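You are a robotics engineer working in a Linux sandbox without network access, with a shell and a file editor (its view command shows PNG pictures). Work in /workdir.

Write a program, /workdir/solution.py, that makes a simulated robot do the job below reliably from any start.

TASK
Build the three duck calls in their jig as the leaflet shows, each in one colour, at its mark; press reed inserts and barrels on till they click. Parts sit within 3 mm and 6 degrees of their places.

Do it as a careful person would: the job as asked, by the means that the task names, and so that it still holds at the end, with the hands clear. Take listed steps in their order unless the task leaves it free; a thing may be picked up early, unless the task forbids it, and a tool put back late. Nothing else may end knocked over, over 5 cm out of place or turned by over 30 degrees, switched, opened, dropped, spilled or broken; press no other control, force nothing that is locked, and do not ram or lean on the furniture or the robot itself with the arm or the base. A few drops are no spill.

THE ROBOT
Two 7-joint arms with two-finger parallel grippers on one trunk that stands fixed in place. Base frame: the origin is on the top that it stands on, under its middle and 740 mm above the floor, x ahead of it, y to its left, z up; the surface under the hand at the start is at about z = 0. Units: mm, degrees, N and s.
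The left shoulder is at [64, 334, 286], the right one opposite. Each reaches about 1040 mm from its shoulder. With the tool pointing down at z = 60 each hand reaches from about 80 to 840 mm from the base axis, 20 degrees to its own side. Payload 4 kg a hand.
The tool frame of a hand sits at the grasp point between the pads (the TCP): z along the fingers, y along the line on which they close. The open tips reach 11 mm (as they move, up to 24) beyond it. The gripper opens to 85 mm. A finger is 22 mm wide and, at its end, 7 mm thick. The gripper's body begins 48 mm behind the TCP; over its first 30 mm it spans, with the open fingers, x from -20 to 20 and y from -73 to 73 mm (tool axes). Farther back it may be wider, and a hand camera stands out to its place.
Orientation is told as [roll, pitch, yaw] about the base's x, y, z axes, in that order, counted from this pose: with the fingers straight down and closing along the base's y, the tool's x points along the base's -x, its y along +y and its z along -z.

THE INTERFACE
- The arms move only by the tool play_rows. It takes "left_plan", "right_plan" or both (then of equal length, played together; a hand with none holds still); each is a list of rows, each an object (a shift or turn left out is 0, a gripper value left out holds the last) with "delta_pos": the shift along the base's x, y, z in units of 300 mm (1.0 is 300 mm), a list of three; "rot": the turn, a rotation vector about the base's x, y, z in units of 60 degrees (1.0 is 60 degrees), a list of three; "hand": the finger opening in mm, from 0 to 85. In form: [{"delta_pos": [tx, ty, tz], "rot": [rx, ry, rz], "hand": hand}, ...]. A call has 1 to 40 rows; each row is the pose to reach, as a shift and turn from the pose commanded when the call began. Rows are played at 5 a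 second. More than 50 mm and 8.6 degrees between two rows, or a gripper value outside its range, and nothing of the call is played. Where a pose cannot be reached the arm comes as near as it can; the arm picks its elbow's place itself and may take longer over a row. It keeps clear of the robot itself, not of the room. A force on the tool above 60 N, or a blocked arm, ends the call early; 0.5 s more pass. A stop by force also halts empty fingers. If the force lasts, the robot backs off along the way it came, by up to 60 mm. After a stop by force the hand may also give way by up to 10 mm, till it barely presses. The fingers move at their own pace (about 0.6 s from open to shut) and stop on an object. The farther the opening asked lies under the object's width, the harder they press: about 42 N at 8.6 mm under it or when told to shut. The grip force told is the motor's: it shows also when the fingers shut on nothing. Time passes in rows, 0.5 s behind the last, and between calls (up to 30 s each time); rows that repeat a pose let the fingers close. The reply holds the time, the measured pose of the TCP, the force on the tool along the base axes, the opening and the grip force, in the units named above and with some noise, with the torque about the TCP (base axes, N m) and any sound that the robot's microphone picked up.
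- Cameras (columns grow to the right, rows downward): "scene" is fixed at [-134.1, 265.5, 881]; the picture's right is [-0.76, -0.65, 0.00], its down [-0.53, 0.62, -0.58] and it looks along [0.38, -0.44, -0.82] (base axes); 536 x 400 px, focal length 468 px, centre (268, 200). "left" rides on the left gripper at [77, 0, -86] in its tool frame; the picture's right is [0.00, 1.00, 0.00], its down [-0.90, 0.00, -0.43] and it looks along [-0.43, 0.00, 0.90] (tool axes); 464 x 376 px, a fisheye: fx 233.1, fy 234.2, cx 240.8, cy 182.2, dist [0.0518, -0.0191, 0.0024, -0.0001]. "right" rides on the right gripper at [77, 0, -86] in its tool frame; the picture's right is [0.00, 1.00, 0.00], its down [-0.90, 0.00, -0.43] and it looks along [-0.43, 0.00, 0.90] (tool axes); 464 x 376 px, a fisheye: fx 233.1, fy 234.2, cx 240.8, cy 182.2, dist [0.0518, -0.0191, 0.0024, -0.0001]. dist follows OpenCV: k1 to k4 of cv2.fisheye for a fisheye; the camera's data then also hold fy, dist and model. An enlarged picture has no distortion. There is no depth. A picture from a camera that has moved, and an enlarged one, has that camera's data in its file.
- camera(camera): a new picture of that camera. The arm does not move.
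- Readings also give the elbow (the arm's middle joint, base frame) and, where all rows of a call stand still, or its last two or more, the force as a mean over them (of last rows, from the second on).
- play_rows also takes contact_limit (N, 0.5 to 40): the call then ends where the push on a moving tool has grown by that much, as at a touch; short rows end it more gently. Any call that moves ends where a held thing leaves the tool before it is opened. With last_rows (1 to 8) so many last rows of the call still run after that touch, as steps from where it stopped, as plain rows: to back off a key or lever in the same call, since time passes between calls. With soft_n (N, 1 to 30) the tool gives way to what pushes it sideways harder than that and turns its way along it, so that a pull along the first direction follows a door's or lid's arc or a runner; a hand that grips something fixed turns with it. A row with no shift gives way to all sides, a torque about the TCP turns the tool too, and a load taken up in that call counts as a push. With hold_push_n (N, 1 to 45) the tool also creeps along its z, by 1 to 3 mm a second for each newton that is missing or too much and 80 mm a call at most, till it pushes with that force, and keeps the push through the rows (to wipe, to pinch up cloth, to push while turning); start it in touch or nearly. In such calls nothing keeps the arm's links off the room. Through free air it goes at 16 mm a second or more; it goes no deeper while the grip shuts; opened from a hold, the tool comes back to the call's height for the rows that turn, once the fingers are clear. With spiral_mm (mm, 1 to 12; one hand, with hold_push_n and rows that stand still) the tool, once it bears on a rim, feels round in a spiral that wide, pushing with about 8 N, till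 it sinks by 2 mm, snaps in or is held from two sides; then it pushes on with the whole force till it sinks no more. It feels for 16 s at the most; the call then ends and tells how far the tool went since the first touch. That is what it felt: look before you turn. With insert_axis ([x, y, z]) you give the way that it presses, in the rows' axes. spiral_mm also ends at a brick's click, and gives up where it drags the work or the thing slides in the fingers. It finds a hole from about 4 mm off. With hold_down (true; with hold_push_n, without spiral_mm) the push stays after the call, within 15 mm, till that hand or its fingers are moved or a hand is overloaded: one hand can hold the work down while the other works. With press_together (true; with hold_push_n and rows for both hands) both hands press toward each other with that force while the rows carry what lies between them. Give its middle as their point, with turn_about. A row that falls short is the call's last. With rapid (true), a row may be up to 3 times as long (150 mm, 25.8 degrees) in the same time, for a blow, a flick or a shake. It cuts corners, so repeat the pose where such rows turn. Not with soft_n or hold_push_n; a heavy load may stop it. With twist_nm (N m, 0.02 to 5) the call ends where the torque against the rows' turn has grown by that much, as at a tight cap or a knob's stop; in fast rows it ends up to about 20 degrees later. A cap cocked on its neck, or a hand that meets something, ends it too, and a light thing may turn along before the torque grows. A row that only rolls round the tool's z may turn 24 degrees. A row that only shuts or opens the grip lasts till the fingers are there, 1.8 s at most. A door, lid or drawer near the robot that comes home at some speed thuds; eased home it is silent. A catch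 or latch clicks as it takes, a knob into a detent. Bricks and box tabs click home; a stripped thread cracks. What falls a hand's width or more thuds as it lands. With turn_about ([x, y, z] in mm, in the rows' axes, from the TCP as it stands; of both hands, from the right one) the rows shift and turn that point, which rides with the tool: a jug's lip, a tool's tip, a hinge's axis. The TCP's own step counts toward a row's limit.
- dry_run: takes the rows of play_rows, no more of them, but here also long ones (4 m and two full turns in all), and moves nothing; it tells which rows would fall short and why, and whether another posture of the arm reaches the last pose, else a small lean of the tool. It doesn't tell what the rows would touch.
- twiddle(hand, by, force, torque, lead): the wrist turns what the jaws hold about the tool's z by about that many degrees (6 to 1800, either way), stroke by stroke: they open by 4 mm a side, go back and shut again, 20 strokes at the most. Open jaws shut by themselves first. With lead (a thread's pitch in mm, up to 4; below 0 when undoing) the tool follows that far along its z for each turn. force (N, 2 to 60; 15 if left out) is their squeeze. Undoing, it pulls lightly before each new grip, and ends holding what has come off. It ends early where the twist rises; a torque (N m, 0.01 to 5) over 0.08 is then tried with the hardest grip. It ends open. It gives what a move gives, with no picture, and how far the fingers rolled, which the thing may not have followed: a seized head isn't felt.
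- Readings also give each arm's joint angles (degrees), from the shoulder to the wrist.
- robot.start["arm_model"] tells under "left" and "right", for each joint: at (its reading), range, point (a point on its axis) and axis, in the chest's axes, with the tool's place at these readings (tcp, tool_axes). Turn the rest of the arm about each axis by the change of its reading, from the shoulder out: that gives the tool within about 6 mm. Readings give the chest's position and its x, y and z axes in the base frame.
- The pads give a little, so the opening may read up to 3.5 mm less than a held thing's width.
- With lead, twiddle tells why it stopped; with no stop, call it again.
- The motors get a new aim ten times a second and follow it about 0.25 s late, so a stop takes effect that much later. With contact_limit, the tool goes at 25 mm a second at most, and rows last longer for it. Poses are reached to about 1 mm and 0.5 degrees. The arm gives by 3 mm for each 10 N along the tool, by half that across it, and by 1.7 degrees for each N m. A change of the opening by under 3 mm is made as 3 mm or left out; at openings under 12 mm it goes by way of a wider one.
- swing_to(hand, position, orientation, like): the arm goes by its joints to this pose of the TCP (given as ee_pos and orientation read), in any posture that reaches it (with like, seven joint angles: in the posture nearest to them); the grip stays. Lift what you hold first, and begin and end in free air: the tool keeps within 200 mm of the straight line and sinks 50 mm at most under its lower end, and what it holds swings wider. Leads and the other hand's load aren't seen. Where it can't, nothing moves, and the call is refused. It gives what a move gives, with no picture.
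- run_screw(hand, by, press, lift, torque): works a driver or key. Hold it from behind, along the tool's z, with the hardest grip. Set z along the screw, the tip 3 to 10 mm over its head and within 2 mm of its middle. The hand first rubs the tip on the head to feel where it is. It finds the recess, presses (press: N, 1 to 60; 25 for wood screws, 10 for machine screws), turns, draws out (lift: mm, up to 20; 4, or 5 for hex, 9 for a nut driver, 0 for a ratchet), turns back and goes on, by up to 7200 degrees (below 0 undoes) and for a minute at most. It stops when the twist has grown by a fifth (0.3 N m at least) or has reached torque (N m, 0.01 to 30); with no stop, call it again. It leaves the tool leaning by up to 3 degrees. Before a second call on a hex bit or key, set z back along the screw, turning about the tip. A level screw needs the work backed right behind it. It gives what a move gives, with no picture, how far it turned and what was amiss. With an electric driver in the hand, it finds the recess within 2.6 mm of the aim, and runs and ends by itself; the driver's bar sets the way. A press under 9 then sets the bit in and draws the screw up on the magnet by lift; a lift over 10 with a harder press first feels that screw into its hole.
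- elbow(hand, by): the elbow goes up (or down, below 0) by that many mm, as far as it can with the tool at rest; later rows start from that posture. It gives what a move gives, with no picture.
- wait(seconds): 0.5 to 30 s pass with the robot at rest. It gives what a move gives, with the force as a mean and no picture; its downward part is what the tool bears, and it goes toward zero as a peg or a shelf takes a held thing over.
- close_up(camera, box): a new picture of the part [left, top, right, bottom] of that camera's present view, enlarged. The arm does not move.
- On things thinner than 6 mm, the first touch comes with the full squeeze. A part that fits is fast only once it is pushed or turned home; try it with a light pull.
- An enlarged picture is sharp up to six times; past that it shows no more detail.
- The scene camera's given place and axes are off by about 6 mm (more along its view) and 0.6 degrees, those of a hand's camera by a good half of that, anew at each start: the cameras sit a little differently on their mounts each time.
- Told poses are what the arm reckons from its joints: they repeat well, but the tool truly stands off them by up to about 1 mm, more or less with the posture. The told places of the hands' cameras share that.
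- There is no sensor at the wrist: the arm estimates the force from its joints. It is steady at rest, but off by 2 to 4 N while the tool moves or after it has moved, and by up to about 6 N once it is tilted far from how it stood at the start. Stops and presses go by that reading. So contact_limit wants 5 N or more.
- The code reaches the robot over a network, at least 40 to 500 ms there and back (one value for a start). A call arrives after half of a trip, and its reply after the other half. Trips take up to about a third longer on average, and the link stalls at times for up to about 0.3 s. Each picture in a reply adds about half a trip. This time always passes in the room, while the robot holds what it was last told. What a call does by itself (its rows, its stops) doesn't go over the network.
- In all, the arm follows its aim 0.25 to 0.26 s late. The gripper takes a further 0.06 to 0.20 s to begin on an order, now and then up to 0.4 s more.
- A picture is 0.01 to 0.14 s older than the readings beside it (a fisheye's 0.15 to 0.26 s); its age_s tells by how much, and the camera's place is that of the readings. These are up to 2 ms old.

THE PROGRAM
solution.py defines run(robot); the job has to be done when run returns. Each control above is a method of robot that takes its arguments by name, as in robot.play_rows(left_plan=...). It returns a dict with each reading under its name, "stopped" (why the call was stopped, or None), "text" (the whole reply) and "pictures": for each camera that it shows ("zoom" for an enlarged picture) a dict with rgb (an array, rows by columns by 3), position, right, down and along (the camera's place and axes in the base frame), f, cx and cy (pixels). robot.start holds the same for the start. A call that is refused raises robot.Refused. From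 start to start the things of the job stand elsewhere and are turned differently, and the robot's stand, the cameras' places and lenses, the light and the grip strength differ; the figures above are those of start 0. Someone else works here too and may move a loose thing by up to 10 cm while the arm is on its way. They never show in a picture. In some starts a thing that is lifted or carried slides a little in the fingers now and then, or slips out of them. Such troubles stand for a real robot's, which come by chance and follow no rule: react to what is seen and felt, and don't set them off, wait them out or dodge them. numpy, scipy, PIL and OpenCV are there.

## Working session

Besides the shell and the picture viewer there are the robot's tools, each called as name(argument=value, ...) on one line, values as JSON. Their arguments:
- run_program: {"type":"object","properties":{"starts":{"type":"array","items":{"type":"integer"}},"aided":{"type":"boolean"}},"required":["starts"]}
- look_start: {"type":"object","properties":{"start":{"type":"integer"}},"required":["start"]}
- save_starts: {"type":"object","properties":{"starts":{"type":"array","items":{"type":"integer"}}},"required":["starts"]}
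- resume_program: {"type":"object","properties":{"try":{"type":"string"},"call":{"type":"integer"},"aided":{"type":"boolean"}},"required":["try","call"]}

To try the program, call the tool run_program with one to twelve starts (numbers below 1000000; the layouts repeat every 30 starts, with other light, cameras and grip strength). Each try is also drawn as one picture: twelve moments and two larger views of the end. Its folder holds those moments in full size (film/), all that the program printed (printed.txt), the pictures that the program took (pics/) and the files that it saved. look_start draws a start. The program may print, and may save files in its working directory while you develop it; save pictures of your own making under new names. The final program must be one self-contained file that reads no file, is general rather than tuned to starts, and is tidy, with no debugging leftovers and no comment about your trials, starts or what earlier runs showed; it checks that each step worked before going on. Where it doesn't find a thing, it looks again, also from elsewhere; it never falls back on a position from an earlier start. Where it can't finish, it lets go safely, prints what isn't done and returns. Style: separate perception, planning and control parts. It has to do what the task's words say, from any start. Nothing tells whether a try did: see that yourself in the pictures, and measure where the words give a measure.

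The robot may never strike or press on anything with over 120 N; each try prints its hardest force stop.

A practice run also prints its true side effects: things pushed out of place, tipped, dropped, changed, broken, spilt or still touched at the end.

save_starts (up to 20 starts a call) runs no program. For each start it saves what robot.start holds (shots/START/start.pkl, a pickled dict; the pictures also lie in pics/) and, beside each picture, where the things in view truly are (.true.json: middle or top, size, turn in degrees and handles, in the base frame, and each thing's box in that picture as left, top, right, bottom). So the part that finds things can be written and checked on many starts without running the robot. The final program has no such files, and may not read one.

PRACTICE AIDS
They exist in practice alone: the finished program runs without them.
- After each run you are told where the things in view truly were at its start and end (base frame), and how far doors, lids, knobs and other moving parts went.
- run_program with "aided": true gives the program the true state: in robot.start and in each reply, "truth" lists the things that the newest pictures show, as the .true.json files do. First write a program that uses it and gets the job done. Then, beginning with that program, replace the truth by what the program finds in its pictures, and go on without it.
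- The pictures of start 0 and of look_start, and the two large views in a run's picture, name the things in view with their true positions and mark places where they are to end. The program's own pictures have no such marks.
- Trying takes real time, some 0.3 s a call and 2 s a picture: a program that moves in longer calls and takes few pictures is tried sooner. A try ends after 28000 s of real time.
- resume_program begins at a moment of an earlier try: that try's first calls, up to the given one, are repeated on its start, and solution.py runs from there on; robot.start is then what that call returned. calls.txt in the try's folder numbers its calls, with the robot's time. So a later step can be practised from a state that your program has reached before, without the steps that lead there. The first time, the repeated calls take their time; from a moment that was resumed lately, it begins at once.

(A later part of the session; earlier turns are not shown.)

```bash
cd /workdir; cat src/d_perception.py
```

```text
# ======================================================================================
# Perception
# ======================================================================================

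SURE = 0.9     # score of a fit that shows a part beyond doubt
LIKELY = 0.65  # score that is enough where the part is expected


def log_colour(rgb):
    """Redness, yellowness and brightness, as logarithms."""
    red, green, blue = np.log(rgb + 6.0).transpose(2, 0, 1)
    return np.dstack([red - green, green - blue, 0.3 * red + 0.6 * green + 0.1 * blue])


def over(value, threshold, softness):
    return np.clip(0.5 + (value - threshold) / (2 * softness), 0, 1)


def tint_map(image, tint):
    """How well each pixel of a levelled image matches a tint, from 0 to 1."""
    red, yellow, bright = image.transpose(2, 0, 1)
    if tint == "green":
        return over(0.4 * np.minimum(yellow, 0.3) - red, 0.29, 0.08)
    if tint == "orange":
        return over(red - 0.12 * np.minimum(yellow, 1.2), 0.13, 0.06)
    if tint == "white":
        return over(-red, 0.11, 0.04) * over(red, -0.34, 0.06) * over(-yellow, 0.14, 0.06) * over(bright, -1.4, 0.2)
    if tint == "brass":
        return over(yellow, 0.36, 0.2) * over(red, -0.12, 0.06) * over(-red, -0.26, 0.06)
    if tint == "reed":
        return over(red, -0.3, 0.05) * over(-red, -0.06, 0.05) * over(-yellow, -0.12, 0.08)
    if tint == "cork":
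        return over(red, -0.02, 0.06) * over(yellow, 0.1, 0.08)
    if tint == "pale":
        return over(-red, 0.05, 0.03) * over(red, -0.16, 0.03) * over(yellow, -0.18, 0.05) * over(bright, 0.0, 0.08)
    if tint == "dark":
        return over(-bright, 0.28, 0.15) * over(red, -0.14, 0.08)
    return np.maximum.reduce([tint_map(image, colour) for colour in COLOURS])


class Camera:
    """A hand's camera: where it sits, and how the table looks to it."""

    def __init__(self, side, start):
        self.lens = start["pictures"][side]
        tool = tool_pose(start[f"{side}_ee_pos"], *start[f"{side}_orientation"])
        self.mount = inverse(tool) @ pose_from(self.lens["position"], [self.lens[k] for k in ("right", "down", "along")])
        self.correction = np.eye(4)
        self.table = None

    def box(self, tool, points, border=6):
        """A square part of the fisheye picture that holds the points."""
        x, y, z = local(tool @ self.mount @ self.correction, points).T
        r = np.hypot(x, y) + 1e-9
        angle = np.arctan2(r, z)
        angle = angle * np.polyval([*self.lens["dist"][::-1], 1], angle ** 2)
        pixels = np.c_[self.lens["cx"] + self.lens["f"] * angle * x / r, self.lens["cy"] + self.lens["fy"] * angle * y / r]
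        size = np.array(self.lens["rgb"].shape[1::-1])
        half = np.clip(np.ptp(pixels, axis=0).max() / 2 + border, 40, 150)
        centre = np.clip((pixels.min(0) + pixels.max(0)) / 2, half, size - half)
        return np.r_[centre - half, centre + half]

    def learn_table(self, pictures):
        """The commonest hue in pictures from high up is the table's."""
        hues = np.vstack([log_colour(cv2.resize(p["rgb"], (58, 58), interpolation=cv2.INTER_AREA).astype(np.float32))
                          .reshape(-1, 3)[:, :2] for p in pictures])
        counts, *bins = np.histogram2d(*hues.T, bins=(np.arange(0.1, 0.8, 0.02), np.arange(0.1, 1.2, 0.03)))
        peak = np.unravel_index(cv2.GaussianBlur(counts, (0, 0), 1.5).argmax(), counts.shape)
        hue = np.array([edges[i] for edges, i in zip(bins, peak)])
        for _ in range(3):
            hue = np.median(hues[(np.abs(hues - hue) < (0.08, 0.14)).all(1)], axis=0)
        self.table = hue

    def levelled(self, picture):
        """The picture in log colours relative to the table, whatever its exposure."""
        image = log_colour(cv2.GaussianBlur(picture["rgb"].astype(np.float32), (0, 0), 0.8))
        image[..., :2] -= self.table
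        table = (np.abs(image[..., :2]) < (0.06, 0.12)).all(-1)
        image[..., 2] -= np.percentile(image[..., 2][table] if table.mean() > 0.04 else image[..., 2], 65)
        return image


class View:
    """One or more enlarged pictures from one place, joined into one image."""

    def __init__(self, camera, tool, pictures, robot_spheres):
        self.camera, self.robot_spheres = camera, robot_spheres
        self.told = tool @ camera.mount
        self.focal = float(np.median([p["f"] for p in pictures])) * (1 if len(pictures) == 1 else 0.8)
        scales = [self.focal / p["f"] for p in pictures]
        lows = np.array([(-p["cx"] * k, -p["cy"] * k) for p, k in zip(pictures, scales)])
        highs = lows + [np.multiply(p["rgb"].shape[1::-1], k) for p, k in zip(pictures, scales)]
        self.centre = -lows.min(0) - 0.5
        self.size = tuple(int(v) for v in np.round(highs.max(0) - lows.min(0)))
        self.image = np.zeros((*self.size[::-1], 3), np.float32)
        self.filled = np.zeros(self.size[::-1], np.uint8)
        for picture, k, low in sorted(zip(pictures, scales, lows - lows.min(0)), key=lambda item: -item[1]):
            warp = np.c_[k * np.eye(2), low + (k - 1) / 2]
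            inside = cv2.warpAffine(np.ones(picture["rgb"].shape[:2], np.uint8), warp, self.size, flags=cv2.INTER_NEAREST)
            tile = cv2.warpAffine(camera.levelled(picture), warp, self.size, borderMode=cv2.BORDER_REPLICATE)
            self.image[inside > 0], self.filled = tile[inside > 0], self.filled | inside
        self.maps = {}

    @property
    def pose(self):
        return self.told @ self.camera.correction

    def unmasked(self):
        """The same view, for things that the robot doesn't hide."""
        view = copy.copy(self)
        view.robot_spheres = np.zeros((0, 3)), np.zeros(0)
        return view

    def without(self, things):
        """The same view, blank wherever it shows the robot or one of the things."""
        view = copy.copy(self)
        view.filled, view.maps = self.filled.copy(), {}
        centres, radii = self.robot_spheres
        balls = centres[:, None] + radii[:, None, None] * unit(lattice(*[(-1, 0, 1)] * 3))
        for points in [*balls, *(placed(thing.pose, thing.shape.hull) for thing in things)]:
            points = points[local(self.pose, points)[:, 2] > 30]
            if len(points):
                outline = cv2.convexHull(np.rint(self.project(points)).astype(np.int32))
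                cv2.fillConvexPoly(view.filled, outline, 0)
                cv2.polylines(view.filled, [outline], True, 0, 7)
        return view

    def project(self, points, pose=None):
        seen = local(self.pose if pose is None else pose, points)
        return self.centre + self.focal * seen[..., :2] / np.maximum(seen[..., 2:], 1.0)

    def read(self, image, pixels):
        """The image's values at the pixels, zero outside."""
        column, row = np.moveaxis(np.clip(np.rint(pixels), -1, self.size).astype(int), -1, 0)
        inside = (column >= 0) & (row >= 0) & (column < self.size[0]) & (row < self.size[1])
        return image[row * inside, column * inside] * inside

    def tint(self, name):
        if name not in self.maps:
            self.maps[name] = (255 * tint_map(self.image, name)).astype(np.uint8) * self.filled
        return self.maps[name]

    def hidden(self, points, things, margin, steps=30):
        """Which points are hidden by the robot, or by the things grown by the margin."""
        rays = origin(self.pose) - points
        reach = np.linalg.norm(rays, axis=-1) - 30
        rays = unit(rays)
        centres, radii = self.robot_spheres
        along = rays @ centres.T - (rays * points).sum(-1)[:, None]
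        squared = (centres ** 2).sum(-1) - 2 * points @ centres.T + (points ** 2).sum(-1)[:, None]
        nearest = np.clip(along, 0, reach[:, None])
        hidden = (squared - 2 * nearest * along + nearest ** 2 < (radii + 3) ** 2).any(1)
        for thing in things:
            size = np.linalg.norm(placed(thing.pose, thing.shape.corners) - thing.middle, axis=1).max() + margin
            closest = ((thing.middle - points) * rays).sum(-1)
            near = np.flatnonzero(np.linalg.norm(np.cross(thing.middle - points, rays), axis=-1) < size)
            t = np.clip(closest[near, None] + np.linspace(-size, size, steps), 0, reach[near, None])
            march = local(thing.pose, points[near, None] + t[..., None] * rays[near, None])
            hidden[near] |= thing.shape.depth(march).max(1, initial=-np.inf) > -margin
        return hidden


def showing(views, tint, points, doubt=0.0):
    """The mean match of the tint over groups of points (..., points, 3), in all the views together.

    doubt is a number of further views that are taken to show nothing.
    """
    total = seen = 0.0
    for view in views:
        pixels = view.project(points)
        total, seen = total + view.read(view.tint(tint), pixels).mean(-1) / 255, seen + view.read(view.filled, pixels).mean(-1)
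    return total / np.maximum(seen + doubt, 0.5)


def rate(views, shape, tint, poses):
    """For each pose, how well the shape shows there: its tint inside and not around it.

    Agreement of several views counts for more.
    """
    core = placed(poses, shape.core)
    total, weight = np.zeros(len(poses)), np.zeros(len(poses))
    for view in views:
        seen = view.read(view.filled, view.project(core)).mean(1)
        index = np.flatnonzero(seen > 0.5)
        inside = view.read(view.tint(tint), view.project(core[index])).mean(1) / 255 / seen[index]
        pixels = view.project(shape.surround(poses[index], origin(view.pose)))
        around = (view.read(view.tint(tint), pixels) / 255 + 0.4 * (1 - view.read(view.filled, pixels))).mean(2)
        total[index] += seen[index] ** 3 * inside * (1 - (around.mean(1) + around.max(1)) / 2)
        weight[index] += seen[index] ** 3
    return total / (weight + (0.5 if len(views) > 1 else 0.01))


def best_apart(shape, poses, scores, keep, apart):
    """The indices of the best poses whose middles lie apart."""
    middles, scores, best = placed(poses, shape.middle[None])[:, 0], scores.copy(), []
    while len(best) < keep and scores.max(initial=0) > 0.05:
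        best.append(scores.argmax())
        scores[np.linalg.norm(middles - middles[best[-1]], axis=1) < apart] = 0
    return best


def search(rating, shape, seeds, spread, keep=4):
    """The best distinct poses near the seeds, as (score, pose); spread is in mm and in degrees."""
    scores = np.concatenate([np.zeros(0), *(rating(seeds[i:i + 8000]) for i in range(0, len(seeds), 8000))])
    best, random = seeds[best_apart(shape, seeds, scores, keep, 25)], np.random.default_rng(0)
    if not len(best):
        return []
    for scale in (1, 1, 0.6, 0.35, 0.2):
        steps = random.normal(size=(80, 3)) * scale
        steps[0] = 0
        pivot = shift(placed(best, shape.middle[None]))
        trials = (pivot @ shift(steps * (spread[0], spread[0], 0)) @ turn(Z, steps[:, 2] * spread[1])
                  @ inverse(pivot) @ best[:, None])
        scores = rating(trials.reshape(-1, 4, 4)).reshape(len(best), -1)
        best, scores = trials[np.arange(len(best)), scores.argmax(1)], scores.max(1)
    return [(scores[i], best[i]) for i in best_apart(shape, best, scores, keep, 12)]


def seed_poses(views, shape, tint, stances, spots):
    """The stances, with the shape's middle over those spots at which some view shows the tint."""
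    seeds = []
    for stance in stances:
        middle = placed(stance, shape.middle[None])[0]
        probes = spots[:, None] + placed(stance, shape.core[::len(shape.core) // 6 + 1]) - middle * (1, 1, 0)
        likely = np.zeros(len(spots), bool)
        for view in views:
            likely |= view.read(view.tint(tint), view.project(probes)).mean(1) > 110
        seeds.append(shift(spots[likely] - middle * (1, 1, 0)) @ stance)
    return np.concatenate(seeds)


@dataclass
class Match:
    """Edges of a model (points, in its own frame) and where they were found in one view."""
    view: View
    points: np.ndarray
    pixels: np.ndarray
    normals: np.ndarray

    def errors(self, pose, camera=None):
        return ((self.view.project(placed(pose, self.points), camera) - self.pixels) * self.normals).sum(1)


def in_sight(view, thing, points, others):
    """Which points on a thing (in its own frame) are hidden neither by itself nor by anything else."""
    towards = unit(local(thing.pose, origin(view.pose)) - points)
    free = thing.shape.depth(points[:, None] + np.geomspace(0.5, 90, 40)[:, None] * towards[:, None]).max(1) < 0.25
    return free & ~view.hidden(placed(thing.pose, points), others, 1.5, 40)


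def visible_edges(view, thing, others):
    """A match whose pixels are where the view should show the thing's edges."""
    points, tangents = thing.shape.edges(local(thing.pose, origin(view.pose)))
    pixels = view.project(placed(thing.pose, points))
    along = unit(view.project(placed(thing.pose, points + 0.1 * tangents)) - pixels)
    keep = np.all([view.read(view.filled, pixels + step) for step in ((5, 5), (-5, -5))], axis=0)
    keep &= in_sight(view, thing, points, others)
    return Match(view, points[keep], pixels[keep], along[keep][:, ::-1] * (1, -1))


def edge_profiles(match, reach):
    """How sharply the image changes across each edge point, every half pixel out to the reach."""
    across = np.arange(-reach - 0.5, reach + 0.6, 0.5)[None, :, None] * match.normals[:, None]
    profile = 0
    for slide in (-1.5, 0, 1.5):
        where = (match.pixels[:, None] + slide * match.normals[:, None, ::-1] * (1, -1) + across).astype(np.float32)
        profile = profile + cv2.remap(match.view.image, where[..., 0], where[..., 1], cv2.INTER_LINEAR) / 3
    rgb = np.exp(profile @ ((0.7, -0.3, -0.3), (0.1, 0.1, -0.9), (1, 1, 1))) * (0.65, 0.6, 0.35)
    level = np.linalg.norm(rgb.mean(1, keepdims=True), axis=2)
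    return np.linalg.norm(rgb[:, 2:] - rgb[:, :-2], axis=2) / (level + 0.08)


def found_edges(match, reach):
    """The match with its pixels moved to the sharpest edge within reach; points without one are left out."""
    sharpness = edge_profiles(match, reach)
    offsets = np.arange(-reach, reach + 0.1, 0.5)
    rows = np.arange(len(sharpness))
    peak = np.clip(np.argmax(sharpness * np.exp(-0.5 * (offsets / reach) ** 2), 1), 1, len(offsets) - 2)
    before, top, after = (sharpness[rows, peak + i] for i in (-1, 0, 1))
    offset = offsets[peak] + 0.25 * (before - after) / np.minimum(before - 2 * top + after, -1e-6)
    keep = (top > 0.022) & (top >= before) & (top >= after)
    return Match(match.view, match.points[keep], (match.pixels + offset[:, None] * match.normals)[keep], match.normals[keep])


def fit(views, thing, spread, others=(), frame=None):
    """Move a thing till its edges lie on those in the views.

    spread tells how far it may be off: three shifts and three turns, in the frame (the base's axes
    at its middle, if none). Returns its pose, the share of its edges that were found, and the matches.
    """
    frame = shift(thing.middle) if frame is None else frame
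< truncated lines 294-443 >
... else (tip, tip, roll)
    frame = shift(part.middle) @ turn(Z, heading(axis_of(part.pose)))
    pose, share, _ = fit(views, part, (slide, slide, lift, *turns), others, frame)
    return 1.5 * share + 0.5 * likeness(views, part.at(pose), others), pose


def best_of(found):
    return max(found, key=lambda item: item[0], default=(0.0, None))


def best_order(scores):
    """The colours for three places, from a score for each place (rows) and colour (columns)."""
    order = max(itertools.permutations(range(3)), key=lambda order: scores[range(3), order].sum())
    return [COLOURS[i] for i in order]


class Scene:
    """What is known of the table."""

    def __init__(self):
        self.leaflet = self.jig = self.block = None
        self.parts = [Thing(f"{colour} {kind.name}", kind.shape, None, kind, colour)
                      for kind in KINDS for colour in (("brass",) * 3 if kind is BAND else COLOURS)]
        self.calls = {colour: [] for colour in COLOURS}
        self.sockets = {}

    @property
    def things(self):
        return [thing for thing in (self.leaflet, self.jig, self.block, *self.parts) if thing and thing.pose is not None]

    @property
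    def loose(self):
        return [part for part in self.parts if not any(part in call for call in self.calls.values())]

    def around(self, thing):
        return [other for other in self.things if other is not thing]

    def home(self, kind, colour):
        return self.jig.pose @ shift((0, self.sockets[colour], kind.home))

    def find_leaflet(self, views):
        def white(poses, points, doubt):
            return showing(views, "white", placed(poses[:, None], points), doubt)

        def rating(poses):
            border = white(poses, LEAFLET.inside, 0.5) - white(poses, LEAFLET.outside, 0)
            return white(poses, LEAFLET.page[None], 1)[:, 0] * (border.mean(1) + border.min(1)) / 2

        spots = lattice(np.arange(250, 850, 12), np.arange(-500, 500, 16), (0,))
        seeds = (shift(spots)[:, None] @ turn(Z, np.arange(-32, 33, 4.0)) @ LEAFLET.STANCE).reshape(-1, 4, 4)
        for score, pose in search(rating, LEAFLET, seeds, (8, 2), keep=12)[:1]:
            note("leaflet", score, origin(pose))
            if score > 0.27:
                self.leaflet = Thing("leaflet", LEAFLET, pose, berth=8)
                self.leaflet.pose = fit(views, self.leaflet, (5, 4, 0, 0, 0, 1.2), frame=shift(origin(pose)))[0]

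    def find_jig(self, views):
        def rating(poses):
            marks = showing(clear, "any", placed(poses[:, None], MARKS))
            return rate(clear, JIG, "dark", poses) * (0.3 + 0.7 * marks.min(1))

        clear = [view.without(self.things) for view in views]
        seeds = seed_poses(clear, JIG, "dark", turn(Z, np.arange(0, 360, 12.0)), table_spots(12))
        candidates = [Thing("jig", JIG, pose) for _, pose in search(rating, JIG, seeds, (6, 4), keep=12)[:3]]
        shares = [edge_support(views, jig, (4, 4, 0, 0, 0, 1), self.things) for jig in candidates]
        note("jig", np.array(shares), [origin(jig.pose) for jig in candidates])
        if max(shares, default=0) > 0.6:
            self.jig = candidates[np.argmax(shares)]
            marks = placed(self.jig.pose, MARKS)
            self.sockets = dict(zip(best_order(np.transpose([showing(views, c, marks) for c in COLOURS])), SOCKETS))

    def colour_under(self, pose):
        """The colour of the socket that a pose is over, or None."""
        return next((colour for colour in COLOURS if np.hypot(*origin(pose - self.home(BELL, colour))[:2]) < 8), None)

    def open_calls(self, part):
        """The colours of the calls whose next part this can be."""
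        return [colour for colour, call in self.calls.items()
                if part.colour in (colour, "brass") and len(call) == KINDS.index(part.kind)]

    def place_of(self, part):
        """The colour of the call that a loose part stands on as its next part, however far from home; or None."""
        colour = self.colour_under(part.pose)
        return colour if part.upright and colour in self.open_calls(part) else None

    def is_home(self, part):
        colour = self.place_of(part)
        if colour is None or part.kind.clicks and not part.pressed:
            return False
        home = self.home(part.kind, colour)
        off, turned = origin(part.pose - home), np.abs(rotvec_between(home, part.pose)[2]) * part.kind.keyed
        note("home?", off, angle_between(axis_of(part.pose), Z), turned)
        return np.hypot(*off[:2]) < 4 and -4 < off[2] < 2.2 and angle_between(axis_of(part.pose), Z) < 4.5 and turned < 4

    def adopt(self, part):
        """Count a part that is home as part of its call."""
        if self.is_home(part):
            colour = self.place_of(part)
            part.pose = self.home(part.kind, colour)
            self.calls[colour].append(part)

    def cleared(self, views, part=None):
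        """The views without all that is known, but for one part, and could be taken for a part."""
        marks = [Thing("mark", MARK, self.jig.pose @ shift(y * Y)) for y in SOCKETS]
        known = [thing for thing in self.around(part) if thing.kind or thing is self.leaflet]
        return [view.without(known + marks) for view in views]

    def find_block(self, views):
        seeds = seed_poses(views, BLOCK, "pale", turn(Z, np.arange(0, 180, 12.0)), table_spots(8))
        score, pose = best_of(search(lambda poses: rate(views, BLOCK, "pale", poses), BLOCK, seeds, (4, 4)))
        note("block", score)
        self.block = Thing("reed block", BLOCK, pose) if score > 0.4 else None

    def read_block(self, views):
        """From close views of the block: which insert stands in each slot, and how it faces."""
        block, wanted = self.block, {part.colour: part for part in self.loose if part.kind is INSERT}
        block.pose = fit(views, block, (3, 3, 0, 0, 0, 2), self.around(block))[0]
        slots = block.pose @ shift(np.outer(SLOTS, Y) + SLOT_FLOOR * Z)
        scores = np.transpose([showing(views, colour, placed(slots, COLLAR)) for colour in COLOURS])
        note("slots", scores.ravel())
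        for slot, colour in zip(slots, best_order(scores)):
            if colour in wanted:
                part = wanted[colour]
                others, facings = self.around(part), variants(part.at(slot))
                score, pose = best_of(fit_part(views, part.at(facing), others, 0.8, 5) for facing in facings)
                square = min(facings[::4], key=lambda facing: abs(rotvec_between(facing, pose)[2]))
                note("slot", colour, score, origin(pose - slot), rotvec_between(square, pose)[2], heading(pose[:3, 0]))
                if score > SURE:
                    part.pose = moved_to(square, origin(pose)) if abs(rotvec_between(square, pose)[2]) < 12 else pose

    def find_parts(self, views):
        """Find anew the block, and the loose parts that stand or lie on the table as they do at first.

        The others are left without a pose.
        """
        for part in self.loose:
            part.pose = None
        self.block = None
        clear, known, candidates = self.cleared(views), self.things, []
        self.find_block(clear)
        for part in {part.name: part for part in self.loose if part.kind is not INSERT}.values():
            lying = part.kind is BARREL
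            seeds = seed_poses(clear, part.shape, part.colour, stances(part.kind, lying)[:9], table_spots(8 if lying else 5))
            seeds = seeds[self.jig.distance(placed(seeds, part.shape.middle[None])[:, 0] * (1, 1, 0)) > 8]
            found = search(lambda poses: rate(clear, part.shape, part.colour, poses), part.shape, seeds, (3, 7 * lying), keep=8)
            for score, rough in found[:4 if part.kind is BAND else 2]:
                spread = (2.5, 2.5, 0, 0, 0, 3 * lying)
                support, pose = best_of((edge_support(views, part.at(pose), spread, known), pose)
                                        for pose in variants(part.at(rough)))
                note(part.name, score, support, origin(pose))
                if score + support > 1.12:
                    candidates.append((score + support, part.at(fit(views, part.at(pose), spread, known)[0])))
        for _, found in sorted(candidates, key=lambda candidate: -candidate[0]):
            part = next((part for part in self.loose if part.name == found.name and part.pose is None), None)
            if part and all(thing.distance(found.middle[None])[0] > 2 for thing in self.things):
                part.pose = found.pose

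    def resting_poses(self, clear, part, spots, keep):
        """The best poses, by tint, of a part that stands or lies over the spots, on the table or on something."""
        low = np.concatenate([stances(part.kind, False), stances(part.kind, True)])
        tops = [thing.distance(spots + 10 * Z) < 20 for thing in (self.jig, self.block) if thing]
        seeds = np.concatenate([seed_poses(clear, part.shape, part.colour, low, spots),
                                seed_poses(clear, part.shape, part.colour, shift(21 * Z) @ low, spots[np.any(tops, axis=0)])])
        upright = axis_of(seeds)[:, 2] > 0.7
        found = [item for group in (seeds[upright], seeds[~upright])
                 for item in search(lambda poses: rate(clear, part.shape, part.colour, poses), part.shape, group, (3, 7), keep)]
        return sorted(found, key=lambda item: -item[0])

    def seated_poses(self, part):
        """The poses of a part on the calls that it may be on, from home upwards."""
        kind = part.kind
        rises = shift(np.outer(np.arange(0, min(kind.entry - kind.home, 30), 6), Z))
        return [pose for colour in self.open_calls(part) for pose in rises @ self.home(kind, colour)]

    def likely_places(self, views, part):
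        """Where a part that has strayed is worth a close look, the likeliest place first."""
        found = self.resting_poses(self.cleared(views, part), part, table_spots(7), 6)
        found += [(0.6 * likeness(views, part.at(pose), self.around(part)), pose) for pose in self.seated_poses(part)]
        if not found:
            return []
        scores, poses = (np.array(column) for column in zip(*found))
        best = [i for i in best_apart(part.shape, poses, scores, 4, 40) if scores[i] > 0.15]
        note("likely", part.name, [(round(float(scores[i]), 2), part.at(poses[i]).middle.round()) for i in best])
        return [part.at(poses[i]).middle for i in best]

    def intrudes(self, part, pose, depth):
        """Whether a part, if it lay at a pose, would reach so deep into something else."""
        core = placed(pose, part.shape.core)
        return part.at(pose).lying and any(thing.shape.depth(local(thing.pose, core)).max() > depth + thing.berth
                                           for thing in self.around(part))

    def examine(self, views, part, place):
        """Find a part, however it stands or lies, in close views of a place. Returns whether it is there."""
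        others = self.around(part)
        spots = place * (1, 1, 0) + lattice(*[np.arange(-32, 33, 4)] * 2, (0,))
        found = self.resting_poses(self.cleared(views, part), part, spots, 4)
        found = [(score, pose) for score, pose in found if not self.intrudes(part, pose, 5)]
        rough = [pose for score, pose in found[:4] if score > 0.5 * found[0][0]]
        rough += [pose for pose in self.seated_poses(part) if np.hypot(*(origin(pose) - place)[:2]) < 30]
        trials = [part.at(pose) for pose in rough for pose in variants(part.at(pose))]
        trials = sorted(trials, key=lambda trial: -likeness(views, trial, others))[:24]
        fits = sorted((fit_part(views, trial, others, 3, 6, 2.5, 3) for trial in trials), key=lambda item: -item[0])[:3]
        fits += [fit_part(views, part.at(pose), others, 3, 5, 5, 10) for _, pose in fits]
        score, pose = best_of(fit_part(views, part.at(pose), others, 1, 2, 1, 2)
                              for _, pose in fits if not self.intrudes(part, pose, 2))
        note("examine", part.name, np.array([f[0] for f in found[:4]]), np.array([f[0] for f in fits]), score, pose is not None and (part.at(pose).middle, axis_of(pose), pose[:3, 0]))
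        if score < SURE:
            return False
        turned_over = part.kind is BAND and axis_of(pose)[2] < 0
        part.pose = pose @ shift(part.shape.length * Z) @ turn(X, 180) if turned_over else pose
        if np.abs(placed(settled(part), part.shape.core) - placed(part.pose, part.shape.core)).max() < 2.5:
            part.pose = settled(part)
        return True

    def find_near(self, view, part):
        """Look for a part close to where it was, and update its pose. Returns whether it shows there."""
        others, swivel = self.around(part), 2.5 if part.lying else 0.4
        seeds = shift(lattice(*[np.arange(-15, 16, 2.5)] * 2, (0,))) @ part.pose
        found = search(lambda poses: rate([view], part.shape, part.colour, poses), part.shape, seeds, (1.5, 4 * part.lying), 2)
        rough = [part.pose, *(pose for _, pose in found)]
        score, pose = best_of(fit_part([view], part.at(pose), others, 2.5, swivel) for pose in rough)
        if part.kind is BARREL and part.lying:
            other_score, other_pose = fit_part([view], part.at(variants(part.at(pose))[1]), others, 2.5, swivel)
            note("other end", other_score)
            score, pose = best_of([(score, pose), (other_score - 0.1, other_pose)])
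        note("near", part.name, score, origin(pose - part.pose), rotvec_between(part.pose, pose))
        part.pose = pose
        return score > LIKELY

    def seen_goal(self, view, goal):
        """Where one view shows a goal on the jig: over its socket, or over the bell that stands there."""
        jig = fit([view], self.jig, (1, 1, 0.5, 0, 0, 0.15), self.around(self.jig))[0]
        offset = origin(jig @ inverse(self.jig.pose) @ goal - goal)
        note("jig", offset)
        for bell in self.calls[self.colour_under(goal)][:1]:
            pose, share, _ = fit([view], bell.at(shift(offset) @ bell.pose), (0.5, 0.5, 0, 0, 0, 0), self.around(bell))
            note("bell", share, origin(pose - bell.pose))
            if share > 0.3:
                offset = origin(pose - bell.pose)
        return shift(offset * (1, 1, 0)) @ goal

    def shows(self, view, part):
        """Whether a part shows where it is thought to be."""
        score, _ = fit_part([view], part, self.around(part), 1.5, 1.5, 1.5)
        note("done", score)
        return score > LIKELY

    def verify(self, views, part):
        """Measure a part of a call in close views; one that isn't home counts as loose again."""
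        self.calls[self.colour_under(part.pose)].remove(part)
        for slack in (1, 0.4):
            score, part.pose = fit_part(views, part, self.around(part), 2 * slack, 2 * slack, 3 * slack, 2 * slack)
        note("verify", part.name, score)
        if score > LIKELY:
            self.adopt(part)
```

```bash
cd /workdir; cat src/c_things.py
```

```text
# ======================================================================================
# Models: the things of the job
# ======================================================================================

COLOURS = ("orange", "green", "white")


def circle(centre, radius, count=40):
    """Points and tangents of a level circle."""
    a = np.linspace(0, 2 * np.pi, count, endpoint=False)
    return centre + radius * np.c_[np.cos(a), np.sin(a), 0 * a], np.c_[-np.sin(a), np.cos(a), 0 * a]


def segment(start, end, count):
    """Points and tangents of a straight edge, without its very ends."""
    start, span = np.asarray(start, float), np.subtract(end, start)
    return start + np.linspace(0.08, 0.92, count)[:, None] * span, np.tile(unit(span), (count, 1))


def rectangle(low, high, z, spacing):
    corners = np.array([(low[0], low[1], z), (high[0], low[1], z), (high[0], high[1], z), (low[0], high[1], z)])
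    return [segment(a, b, int(np.linalg.norm(b - a) / spacing) + 2) for a, b in zip(corners, np.roll(corners, -1, 0))]


def joined(edges):
    return tuple(np.vstack(part) for part in zip(*edges))


def lattice(xs, ys, zs):
    return np.stack(np.meshgrid(xs, ys, zs, indexing="ij"), -1).reshape(-1, 3).astype(float)


class Lathe:
    """A body that is round about its z axis, from an outline of (radius, z).

    rims are its sharp circles, cores are circles that show its colour from any side, and
    its sides are round up to round_to.
    """

    def __init__(self, outline, rims, cores, round_to=np.inf):
        self.radii, self.heights = np.array(outline, float).T
        self.radius, self.length = self.radii.max(), self.heights.max()
        self.middle = self.length / 2 * Z
        self.corners = lattice(*[(-self.radius, self.radius)] * 2, (0, self.length))
        self.hull = np.vstack([circle(z * Z, r, 12)[0] for r, z in outline])
        self.rims = joined([circle(z * Z, r) for r, z in rims])
        self.core = np.vstack([circle(z * Z, r, 8)[0] for r, z in cores])
        self.patches = {"own": np.vstack([circle(z * Z, self.radius_at(z), 10)[0] for _, z in cores])}
        z = np.arange(0.75, min(self.length, round_to), 1.0)
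        r, slope = self.radius_at(z), (self.radius_at(z + 0.3) - self.radius_at(z - 0.3)) / 0.6
        self.sides = np.c_[r, z, slope][np.abs(slope) < 0.6].T

    def radius_at(self, z):
        return np.interp(z, self.heights, self.radii)

    def distance(self, points):
        return cylinder_distance(points, self.radius, self.length)

    def depth(self, points):
        """Roughly how far the points lie inside the body."""
        z = points[..., 2]
        return np.minimum(self.radius_at(z) - np.hypot(points[..., 0], points[..., 1]), np.minimum(z, self.length - z))

    def edges(self, eye):
        """Points and tangents of the rims, and of the sides where the eye's rays graze them."""
        r, z, slope = self.sides
        cosine = (r + slope * (eye[2] - z)) / (np.hypot(eye[0], eye[1]) + 1e-6)
        r, z, slope, cosine = (v[np.abs(cosine) < 0.9] for v in (r, z, slope, cosine))
        edges = [self.rims]
        for sign in (-1, 1):
            a = np.arctan2(eye[1], eye[0]) + sign * np.arccos(cosine)
            radial = np.c_[np.cos(a), np.sin(a), 0 * a]
            edges.append((r[:, None] * radial + z[:, None] * Z, unit(slope[:, None] * radial + Z)))
        return joined(edges)

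    def surround(self, poses, eye, margin=3.5):
        """For each pose, four groups of points that are seen just outside the body."""
        axis = axis_of(poses)
        sight = unit(eye - placed(poses, self.middle[None])[:, 0])
        side = unit(np.cross(axis, sight) + 1e-6 * poses[:, :3, 0])
        onward, front = np.cross(sight, side), np.cross(side, axis)
        front = front * np.where((front * onward).sum(-1, keepdims=True) < 0, -1, 1)
        t, a = np.linspace(0, 1, 5)[:, None, None], np.radians(np.linspace(30, 150, 5))[:, None, None]
        groups = [t * self.length * axis + sign * (self.radius + margin) * side for sign in (-1, 1)]
        groups += [z * axis + np.cos(a) * (self.radius + margin) * side
                   + sign * np.sin(a) * (self.radius * front + margin * onward)
                   for z, sign in ((0, -1), (self.length, 1))]
        return origin(poses)[:, None, None] + np.moveaxis(np.array(groups), 2, 0)


class ReedInsert(Lathe):
    """A round stem and collar under a half-round tone board. The reed and the cork face -x."""
    CORK = ((-5.4, -5.2, 28), (-1.4, 5.2, 40.8))

    def __init__(self):
        super().__init__(outline=[(4.7, 0), (6.2, 2.5), (6.2, 22), (8, 22), (8, 28), (7.4, 28), (7.4, 60), (5, 70)],
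                         rims=[(4.7, 0), (8, 22), (8, 28)],
                         cores=[(3.5, 4), (3.5, 11), (3.5, 18), (5, 25), (3, 40), (3, 56)], round_to=60)
        arc, tangents = (v[:12] @ turn(Z, 82.5)[:3, :3] * (4.3, 5, 1) for v in circle(0, 1, 24))
        lines = [(arc + (1.6, 0, 70), unit(tangents)), segment((1.6, -5, 70), (1.6, 5, 70), 14),
                 segment((-1, -6, 68), (-1, 6, 68), 20),
                 *rectangle(*self.CORK, 40.8, 1), segment((-5.4, -5, 28), (-5.4, 5, 28), 8)]
        for side in (-1, 1):
            lines += [segment((0, 7.4 * side, 28), (0, 7.4 * side, 60), 16),
                      segment((0, 7.4 * side, 60), (1.6, 5 * side, 70), 10),
                      segment((-5.4, 5.2 * side, 28), (-5.4, 5.2 * side, 40.8), 10),
                      segment((-1, 6.2 * side, 41), (-1, 6.2 * side, 68), 16)]
        self.lines = joined(lines)
        a, z = np.meshgrid(np.radians(np.linspace(-70, 70, 5)), (32, 38, 44, 50, 56))
        self.patches = {
            "own": np.vstack([np.c_[7.4 * np.cos(a.ravel()), 7.4 * np.sin(a.ravel()), z.ravel()],
                              *(circle(z * Z, 6.2, 8)[0] for z in (6, 12, 18))]),
            "reed": lattice((-1,), (-3.5, 0, 3.5), (47, 52, 57, 62)),
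            "cork": np.vstack([lattice((-5.4,), (-3, 0, 3), (31, 34, 37)), lattice((-3.5,), (-3, 0, 3), (40.8,)),
                               lattice((-3.5,), (-5.2, 5.2), (31, 34, 37))])}

    def depth(self, points):
        board = np.minimum(super().depth(points), np.maximum(points[..., 0], 28 - points[..., 2]))
        return np.maximum(board, -box_distance(points, *self.CORK))

    def edges(self, eye):
        points, tangents = super().edges(eye)
        round_side = (points[:, 2] <= 28) | (points[:, 0] > 1)
        return joined([(points[round_side], tangents[round_side]), self.lines])


class Box:
    def __init__(self, low, high):
        self.low, self.high = np.array(low, float), np.array(high, float)
        self.corners = lattice(*zip(low, high))
        self.hull = lattice(*np.linspace(low, high, 8).T)
        self.middle = (self.low + self.high) / 2

    def distance(self, points):
        return box_distance(points, self.low, self.high)

    def depth(self, points):
        return np.minimum(points - self.low, self.high - points).min(-1)


class Slab(Box):
    """A box with points of its colour, groups of points around it, and the lines on its top."""

    def __init__(self, low, high, core, around, lines=()):
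        super().__init__(low, high)
        self.core, self.around, self.lines = core, np.array(around, float), list(lines)
        self.middle = core.mean(0)

    def edges(self, eye):
        """The lines on its top, and the top's borders where they stand against the table."""
        borders = [(p, t) for p, t in rectangle(self.low, self.high, self.high[2], 6) if np.cross(t[0], Z) @ (eye - p[0]) < 0]
        return joined(self.lines + borders)

    def surround(self, poses, _eye):
        return placed(poses, self.around.reshape(-1, 3)).reshape(len(poses), *self.around.shape)


class Leaflet(Box):
    """The standing leaflet, in the frame of its leaning front page, with four stretches of its border.

    It is taken to fill the wedge between that page and its foot.
    """
    STANCE = turn(Y, 27.5)
    TOP, HEEL = np.array([0, 0, 299.0]), np.array([172, 0, 89.0])

    def __init__(self):
        super().__init__((0, -210, 0), (self.HEEL[0], 210, self.TOP[2]))
        self.back = unit(np.cross(self.HEEL - self.TOP, Y))
        self.hull = np.vstack([lattice((0,), np.linspace(-210, 210, 8), (0,)) + t * end
                               for end in (self.TOP, self.HEEL) for t in np.linspace(0, 1, 8)])
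        self.page = lattice((0,), np.linspace(-200, 200, 9), (10, 80, 150, 220, 285))
        half = np.linspace(0, 190, 6)
        self.inside = np.array([stretch for side in (-1, 1) for stretch in (
            lattice((0,), side * half, (7,)), lattice((0,), (side * 203,), np.linspace(7, 150, 6)))])
        self.outside = np.array([stretch for side in (-1, 1) for stretch in (
            lattice((-8,), side * half, (-4,)), lattice((-14, 0), (side * 222,), (0, 15, 30)))])

    def distance(self, points):
        return np.maximum(super().distance(points), (points - self.TOP) @ self.back)

    def depth(self, points):
        return -self.distance(points)

    def edges(self, _eye):
        return joined([segment((0, -210, 1), (0, 210, 1), 60), *(segment((0, y, 0), (0, y, 299), 30) for y in (-210, 210))])


class FingerFaces(Box):
    """The faces of the shut fingers that the hand's camera sees, in the tool frame."""

    def __init__(self):
        super().__init__((10, -5.7, -13), (11, 5.7, 21))

    def edges(self, _eye):
        return joined([line for side in (-1, 1) for line in (
            *(segment((11, y * side, -13), (11, y * side, 21), 24) for y in (0.77, 5.7)),
            *(segment((11, 1.2 * side, z), (11, 5.4 * side, z), 24) for z in (-13, 21)))])


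def frame_around(low, high, z):
    return [segment(p[0], p[-1], 6)[0] for p, _ in rectangle(low, high, z, 50)]


@dataclass(frozen=True)
class Hold:
    """A place to take a part."""
    floor: float    # the pads stay at least this far from its foot
    width: float
    opening: float  # of the fingers on the way to it and away from it


@dataclass(frozen=True)
class Kind:
    """One sort of part. Heights are those of its foot, the end that points down in the call."""
    name: str
    shape: Lathe
    holds: tuple         # the first is for putting it on, the last can be reached from either end
    entry: float         # height at which it first meets the jig or the call
    home: float          # height at which it ends
    lying: tuple         # on its side: the height of its middle, and its axis' angle from upright
    ledges: tuple = ()   # heights at which it can come to rest on the way down
    tight: float = 0.0   # the last stretch of its way, where it has to be pressed till it clicks
    keyed: bool = False  # it has to face one way

    @property
    def clicks(self):
        return self.tight > 0


BELL = Kind("bell", Lathe(
    outline=[(15.6, 0), (15.8, 2), (15.8, 16), (13.9, 22), (12.6, 28), (13, 34), (15, 40), (16, 47), (16, 48), (13, 48),
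             (13, 55), (9.8, 55), (9.8, 72), (8.7, 74)],
    rims=[(15.6, 0), (16, 48), (13, 55), (8.7, 74), (7, 74)],
    cores=[(12, 5), (9, 18), (9, 32), (12, 44), (6.5, 58), (6, 69)]),
    holds=(Hold(58.4, 19.4, 40), Hold(0, 31.4, 45)), entry=22, home=8, lying=(15.9, 90), ledges=(8, 22))
BAND = Kind("band", Lathe(
    outline=[(15.8, 0), (15.8, 14)], rims=[(15.8, 0), (15.8, 14), (14.2, 14)], cores=[(15, 3), (15, 7), (15, 11)]),
    holds=(Hold(2.4, 31.4, 45),), entry=82, home=56, lying=(15.8, 90), ledges=(56, 63, 82))
INSERT = Kind("insert", ReedInsert(), holds=(Hold(24.5, 15.5, 26),), entry=82, home=60, lying=(7.6, 93),
              ledges=(82,), tight=11, keyed=True)
BARREL = Kind("barrel", Lathe(
    outline=[(12.7, 0), (13.5, 0.7), (13.4, 7.5), (16, 7.5), (16.5, 14), (16.7, 20), (16.8, 26), (16.7, 32), (16.3, 38),
             (15.9, 44), (15.1, 50), (14.4, 56), (13.8, 62), (13.4, 67), (13.9, 71), (15.4, 75), (15.9, 79),
             (15.4, 82), (14.3, 85)],
    rims=[(10.7, 0), (12.7, 0), (16, 7.5), (11, 85), (14.3, 85)],
    cores=[(10, 4), (13, 14), (13, 28), (12, 44), (10, 62), (12, 80)]),
    holds=(Hold(17, 33.3, 46),), entry=131, home=62.5, lying=(16.3, 92),
    ledges=(82, 88, 102, 130), tight=15)
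KINDS = (BELL, BAND, INSERT, BARREL)

# The jig, with its sockets and colour marks, and the block that holds the inserts, each in its own frame.
SOCKETS = (85.0, 0.0, -85.0)
MARK = Box((-44, -17, 21), (-28, 17, 22))
MARKS = np.array([lattice((-40, -32), (y - 12, y, y + 12), (22,)) for y in SOCKETS])
JIG = Slab((-49.6, -134.6, 0), (33.6, 134.6, 22),
           core=lattice((-42, -20, 5, 26), (-127, -55, -30, 30, 55, 127), (22,)),
           around=frame_around((-66, -150), (50, 150), 11),
           lines=[line for y in SOCKETS
                  for line in (circle((0, y, 22), 16.4, 48), *rectangle((-44, y - 17), (-28, y + 17), 22, 3))])
SLOTS = (-48.0, 0.0, 48.0)
SLOT_FLOOR = 4.0
COLLAR = np.vstack([circle(19 * Z, 4, 8)[0], circle(24 * Z, 5.5, 8)[0]])  # of an insert, just above its slot
BLOCK = Slab((-22.5, -75, 0), (22.5, 75, 20),
             core=lattice((-17, 0, 17), (-70, -24, 24, 70), (20,)), around=frame_around((-28, -80), (28, 80), 20))
FINGER_FACES = FingerFaces()
LEAFLET = Leaflet()


@dataclass(eq=False)
class Thing:
    name: str
    shape: object
    pose: np.ndarray
    kind: Kind = None
    colour: str = None
    berth: float = 0.0     # room to keep around it
    pressed: bool = False  # it has clicked, or has been pressed as hard as it may be

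    def at(self, pose):
        return replace(self, pose=pose)

    @property
    def upright(self):
        return axis_of(self.pose)[2] > 0.7

    @property
    def upside_down(self):
        return axis_of(self.pose)[2] < -0.7

    @property
    def lying(self):
        return not (self.upright or self.upside_down)

    @property
    def middle(self):
        return placed(self.pose, self.shape.middle[None])[0]

    def distance(self, points):
        return self.shape.distance(local(self.pose, points)) - self.berth
```

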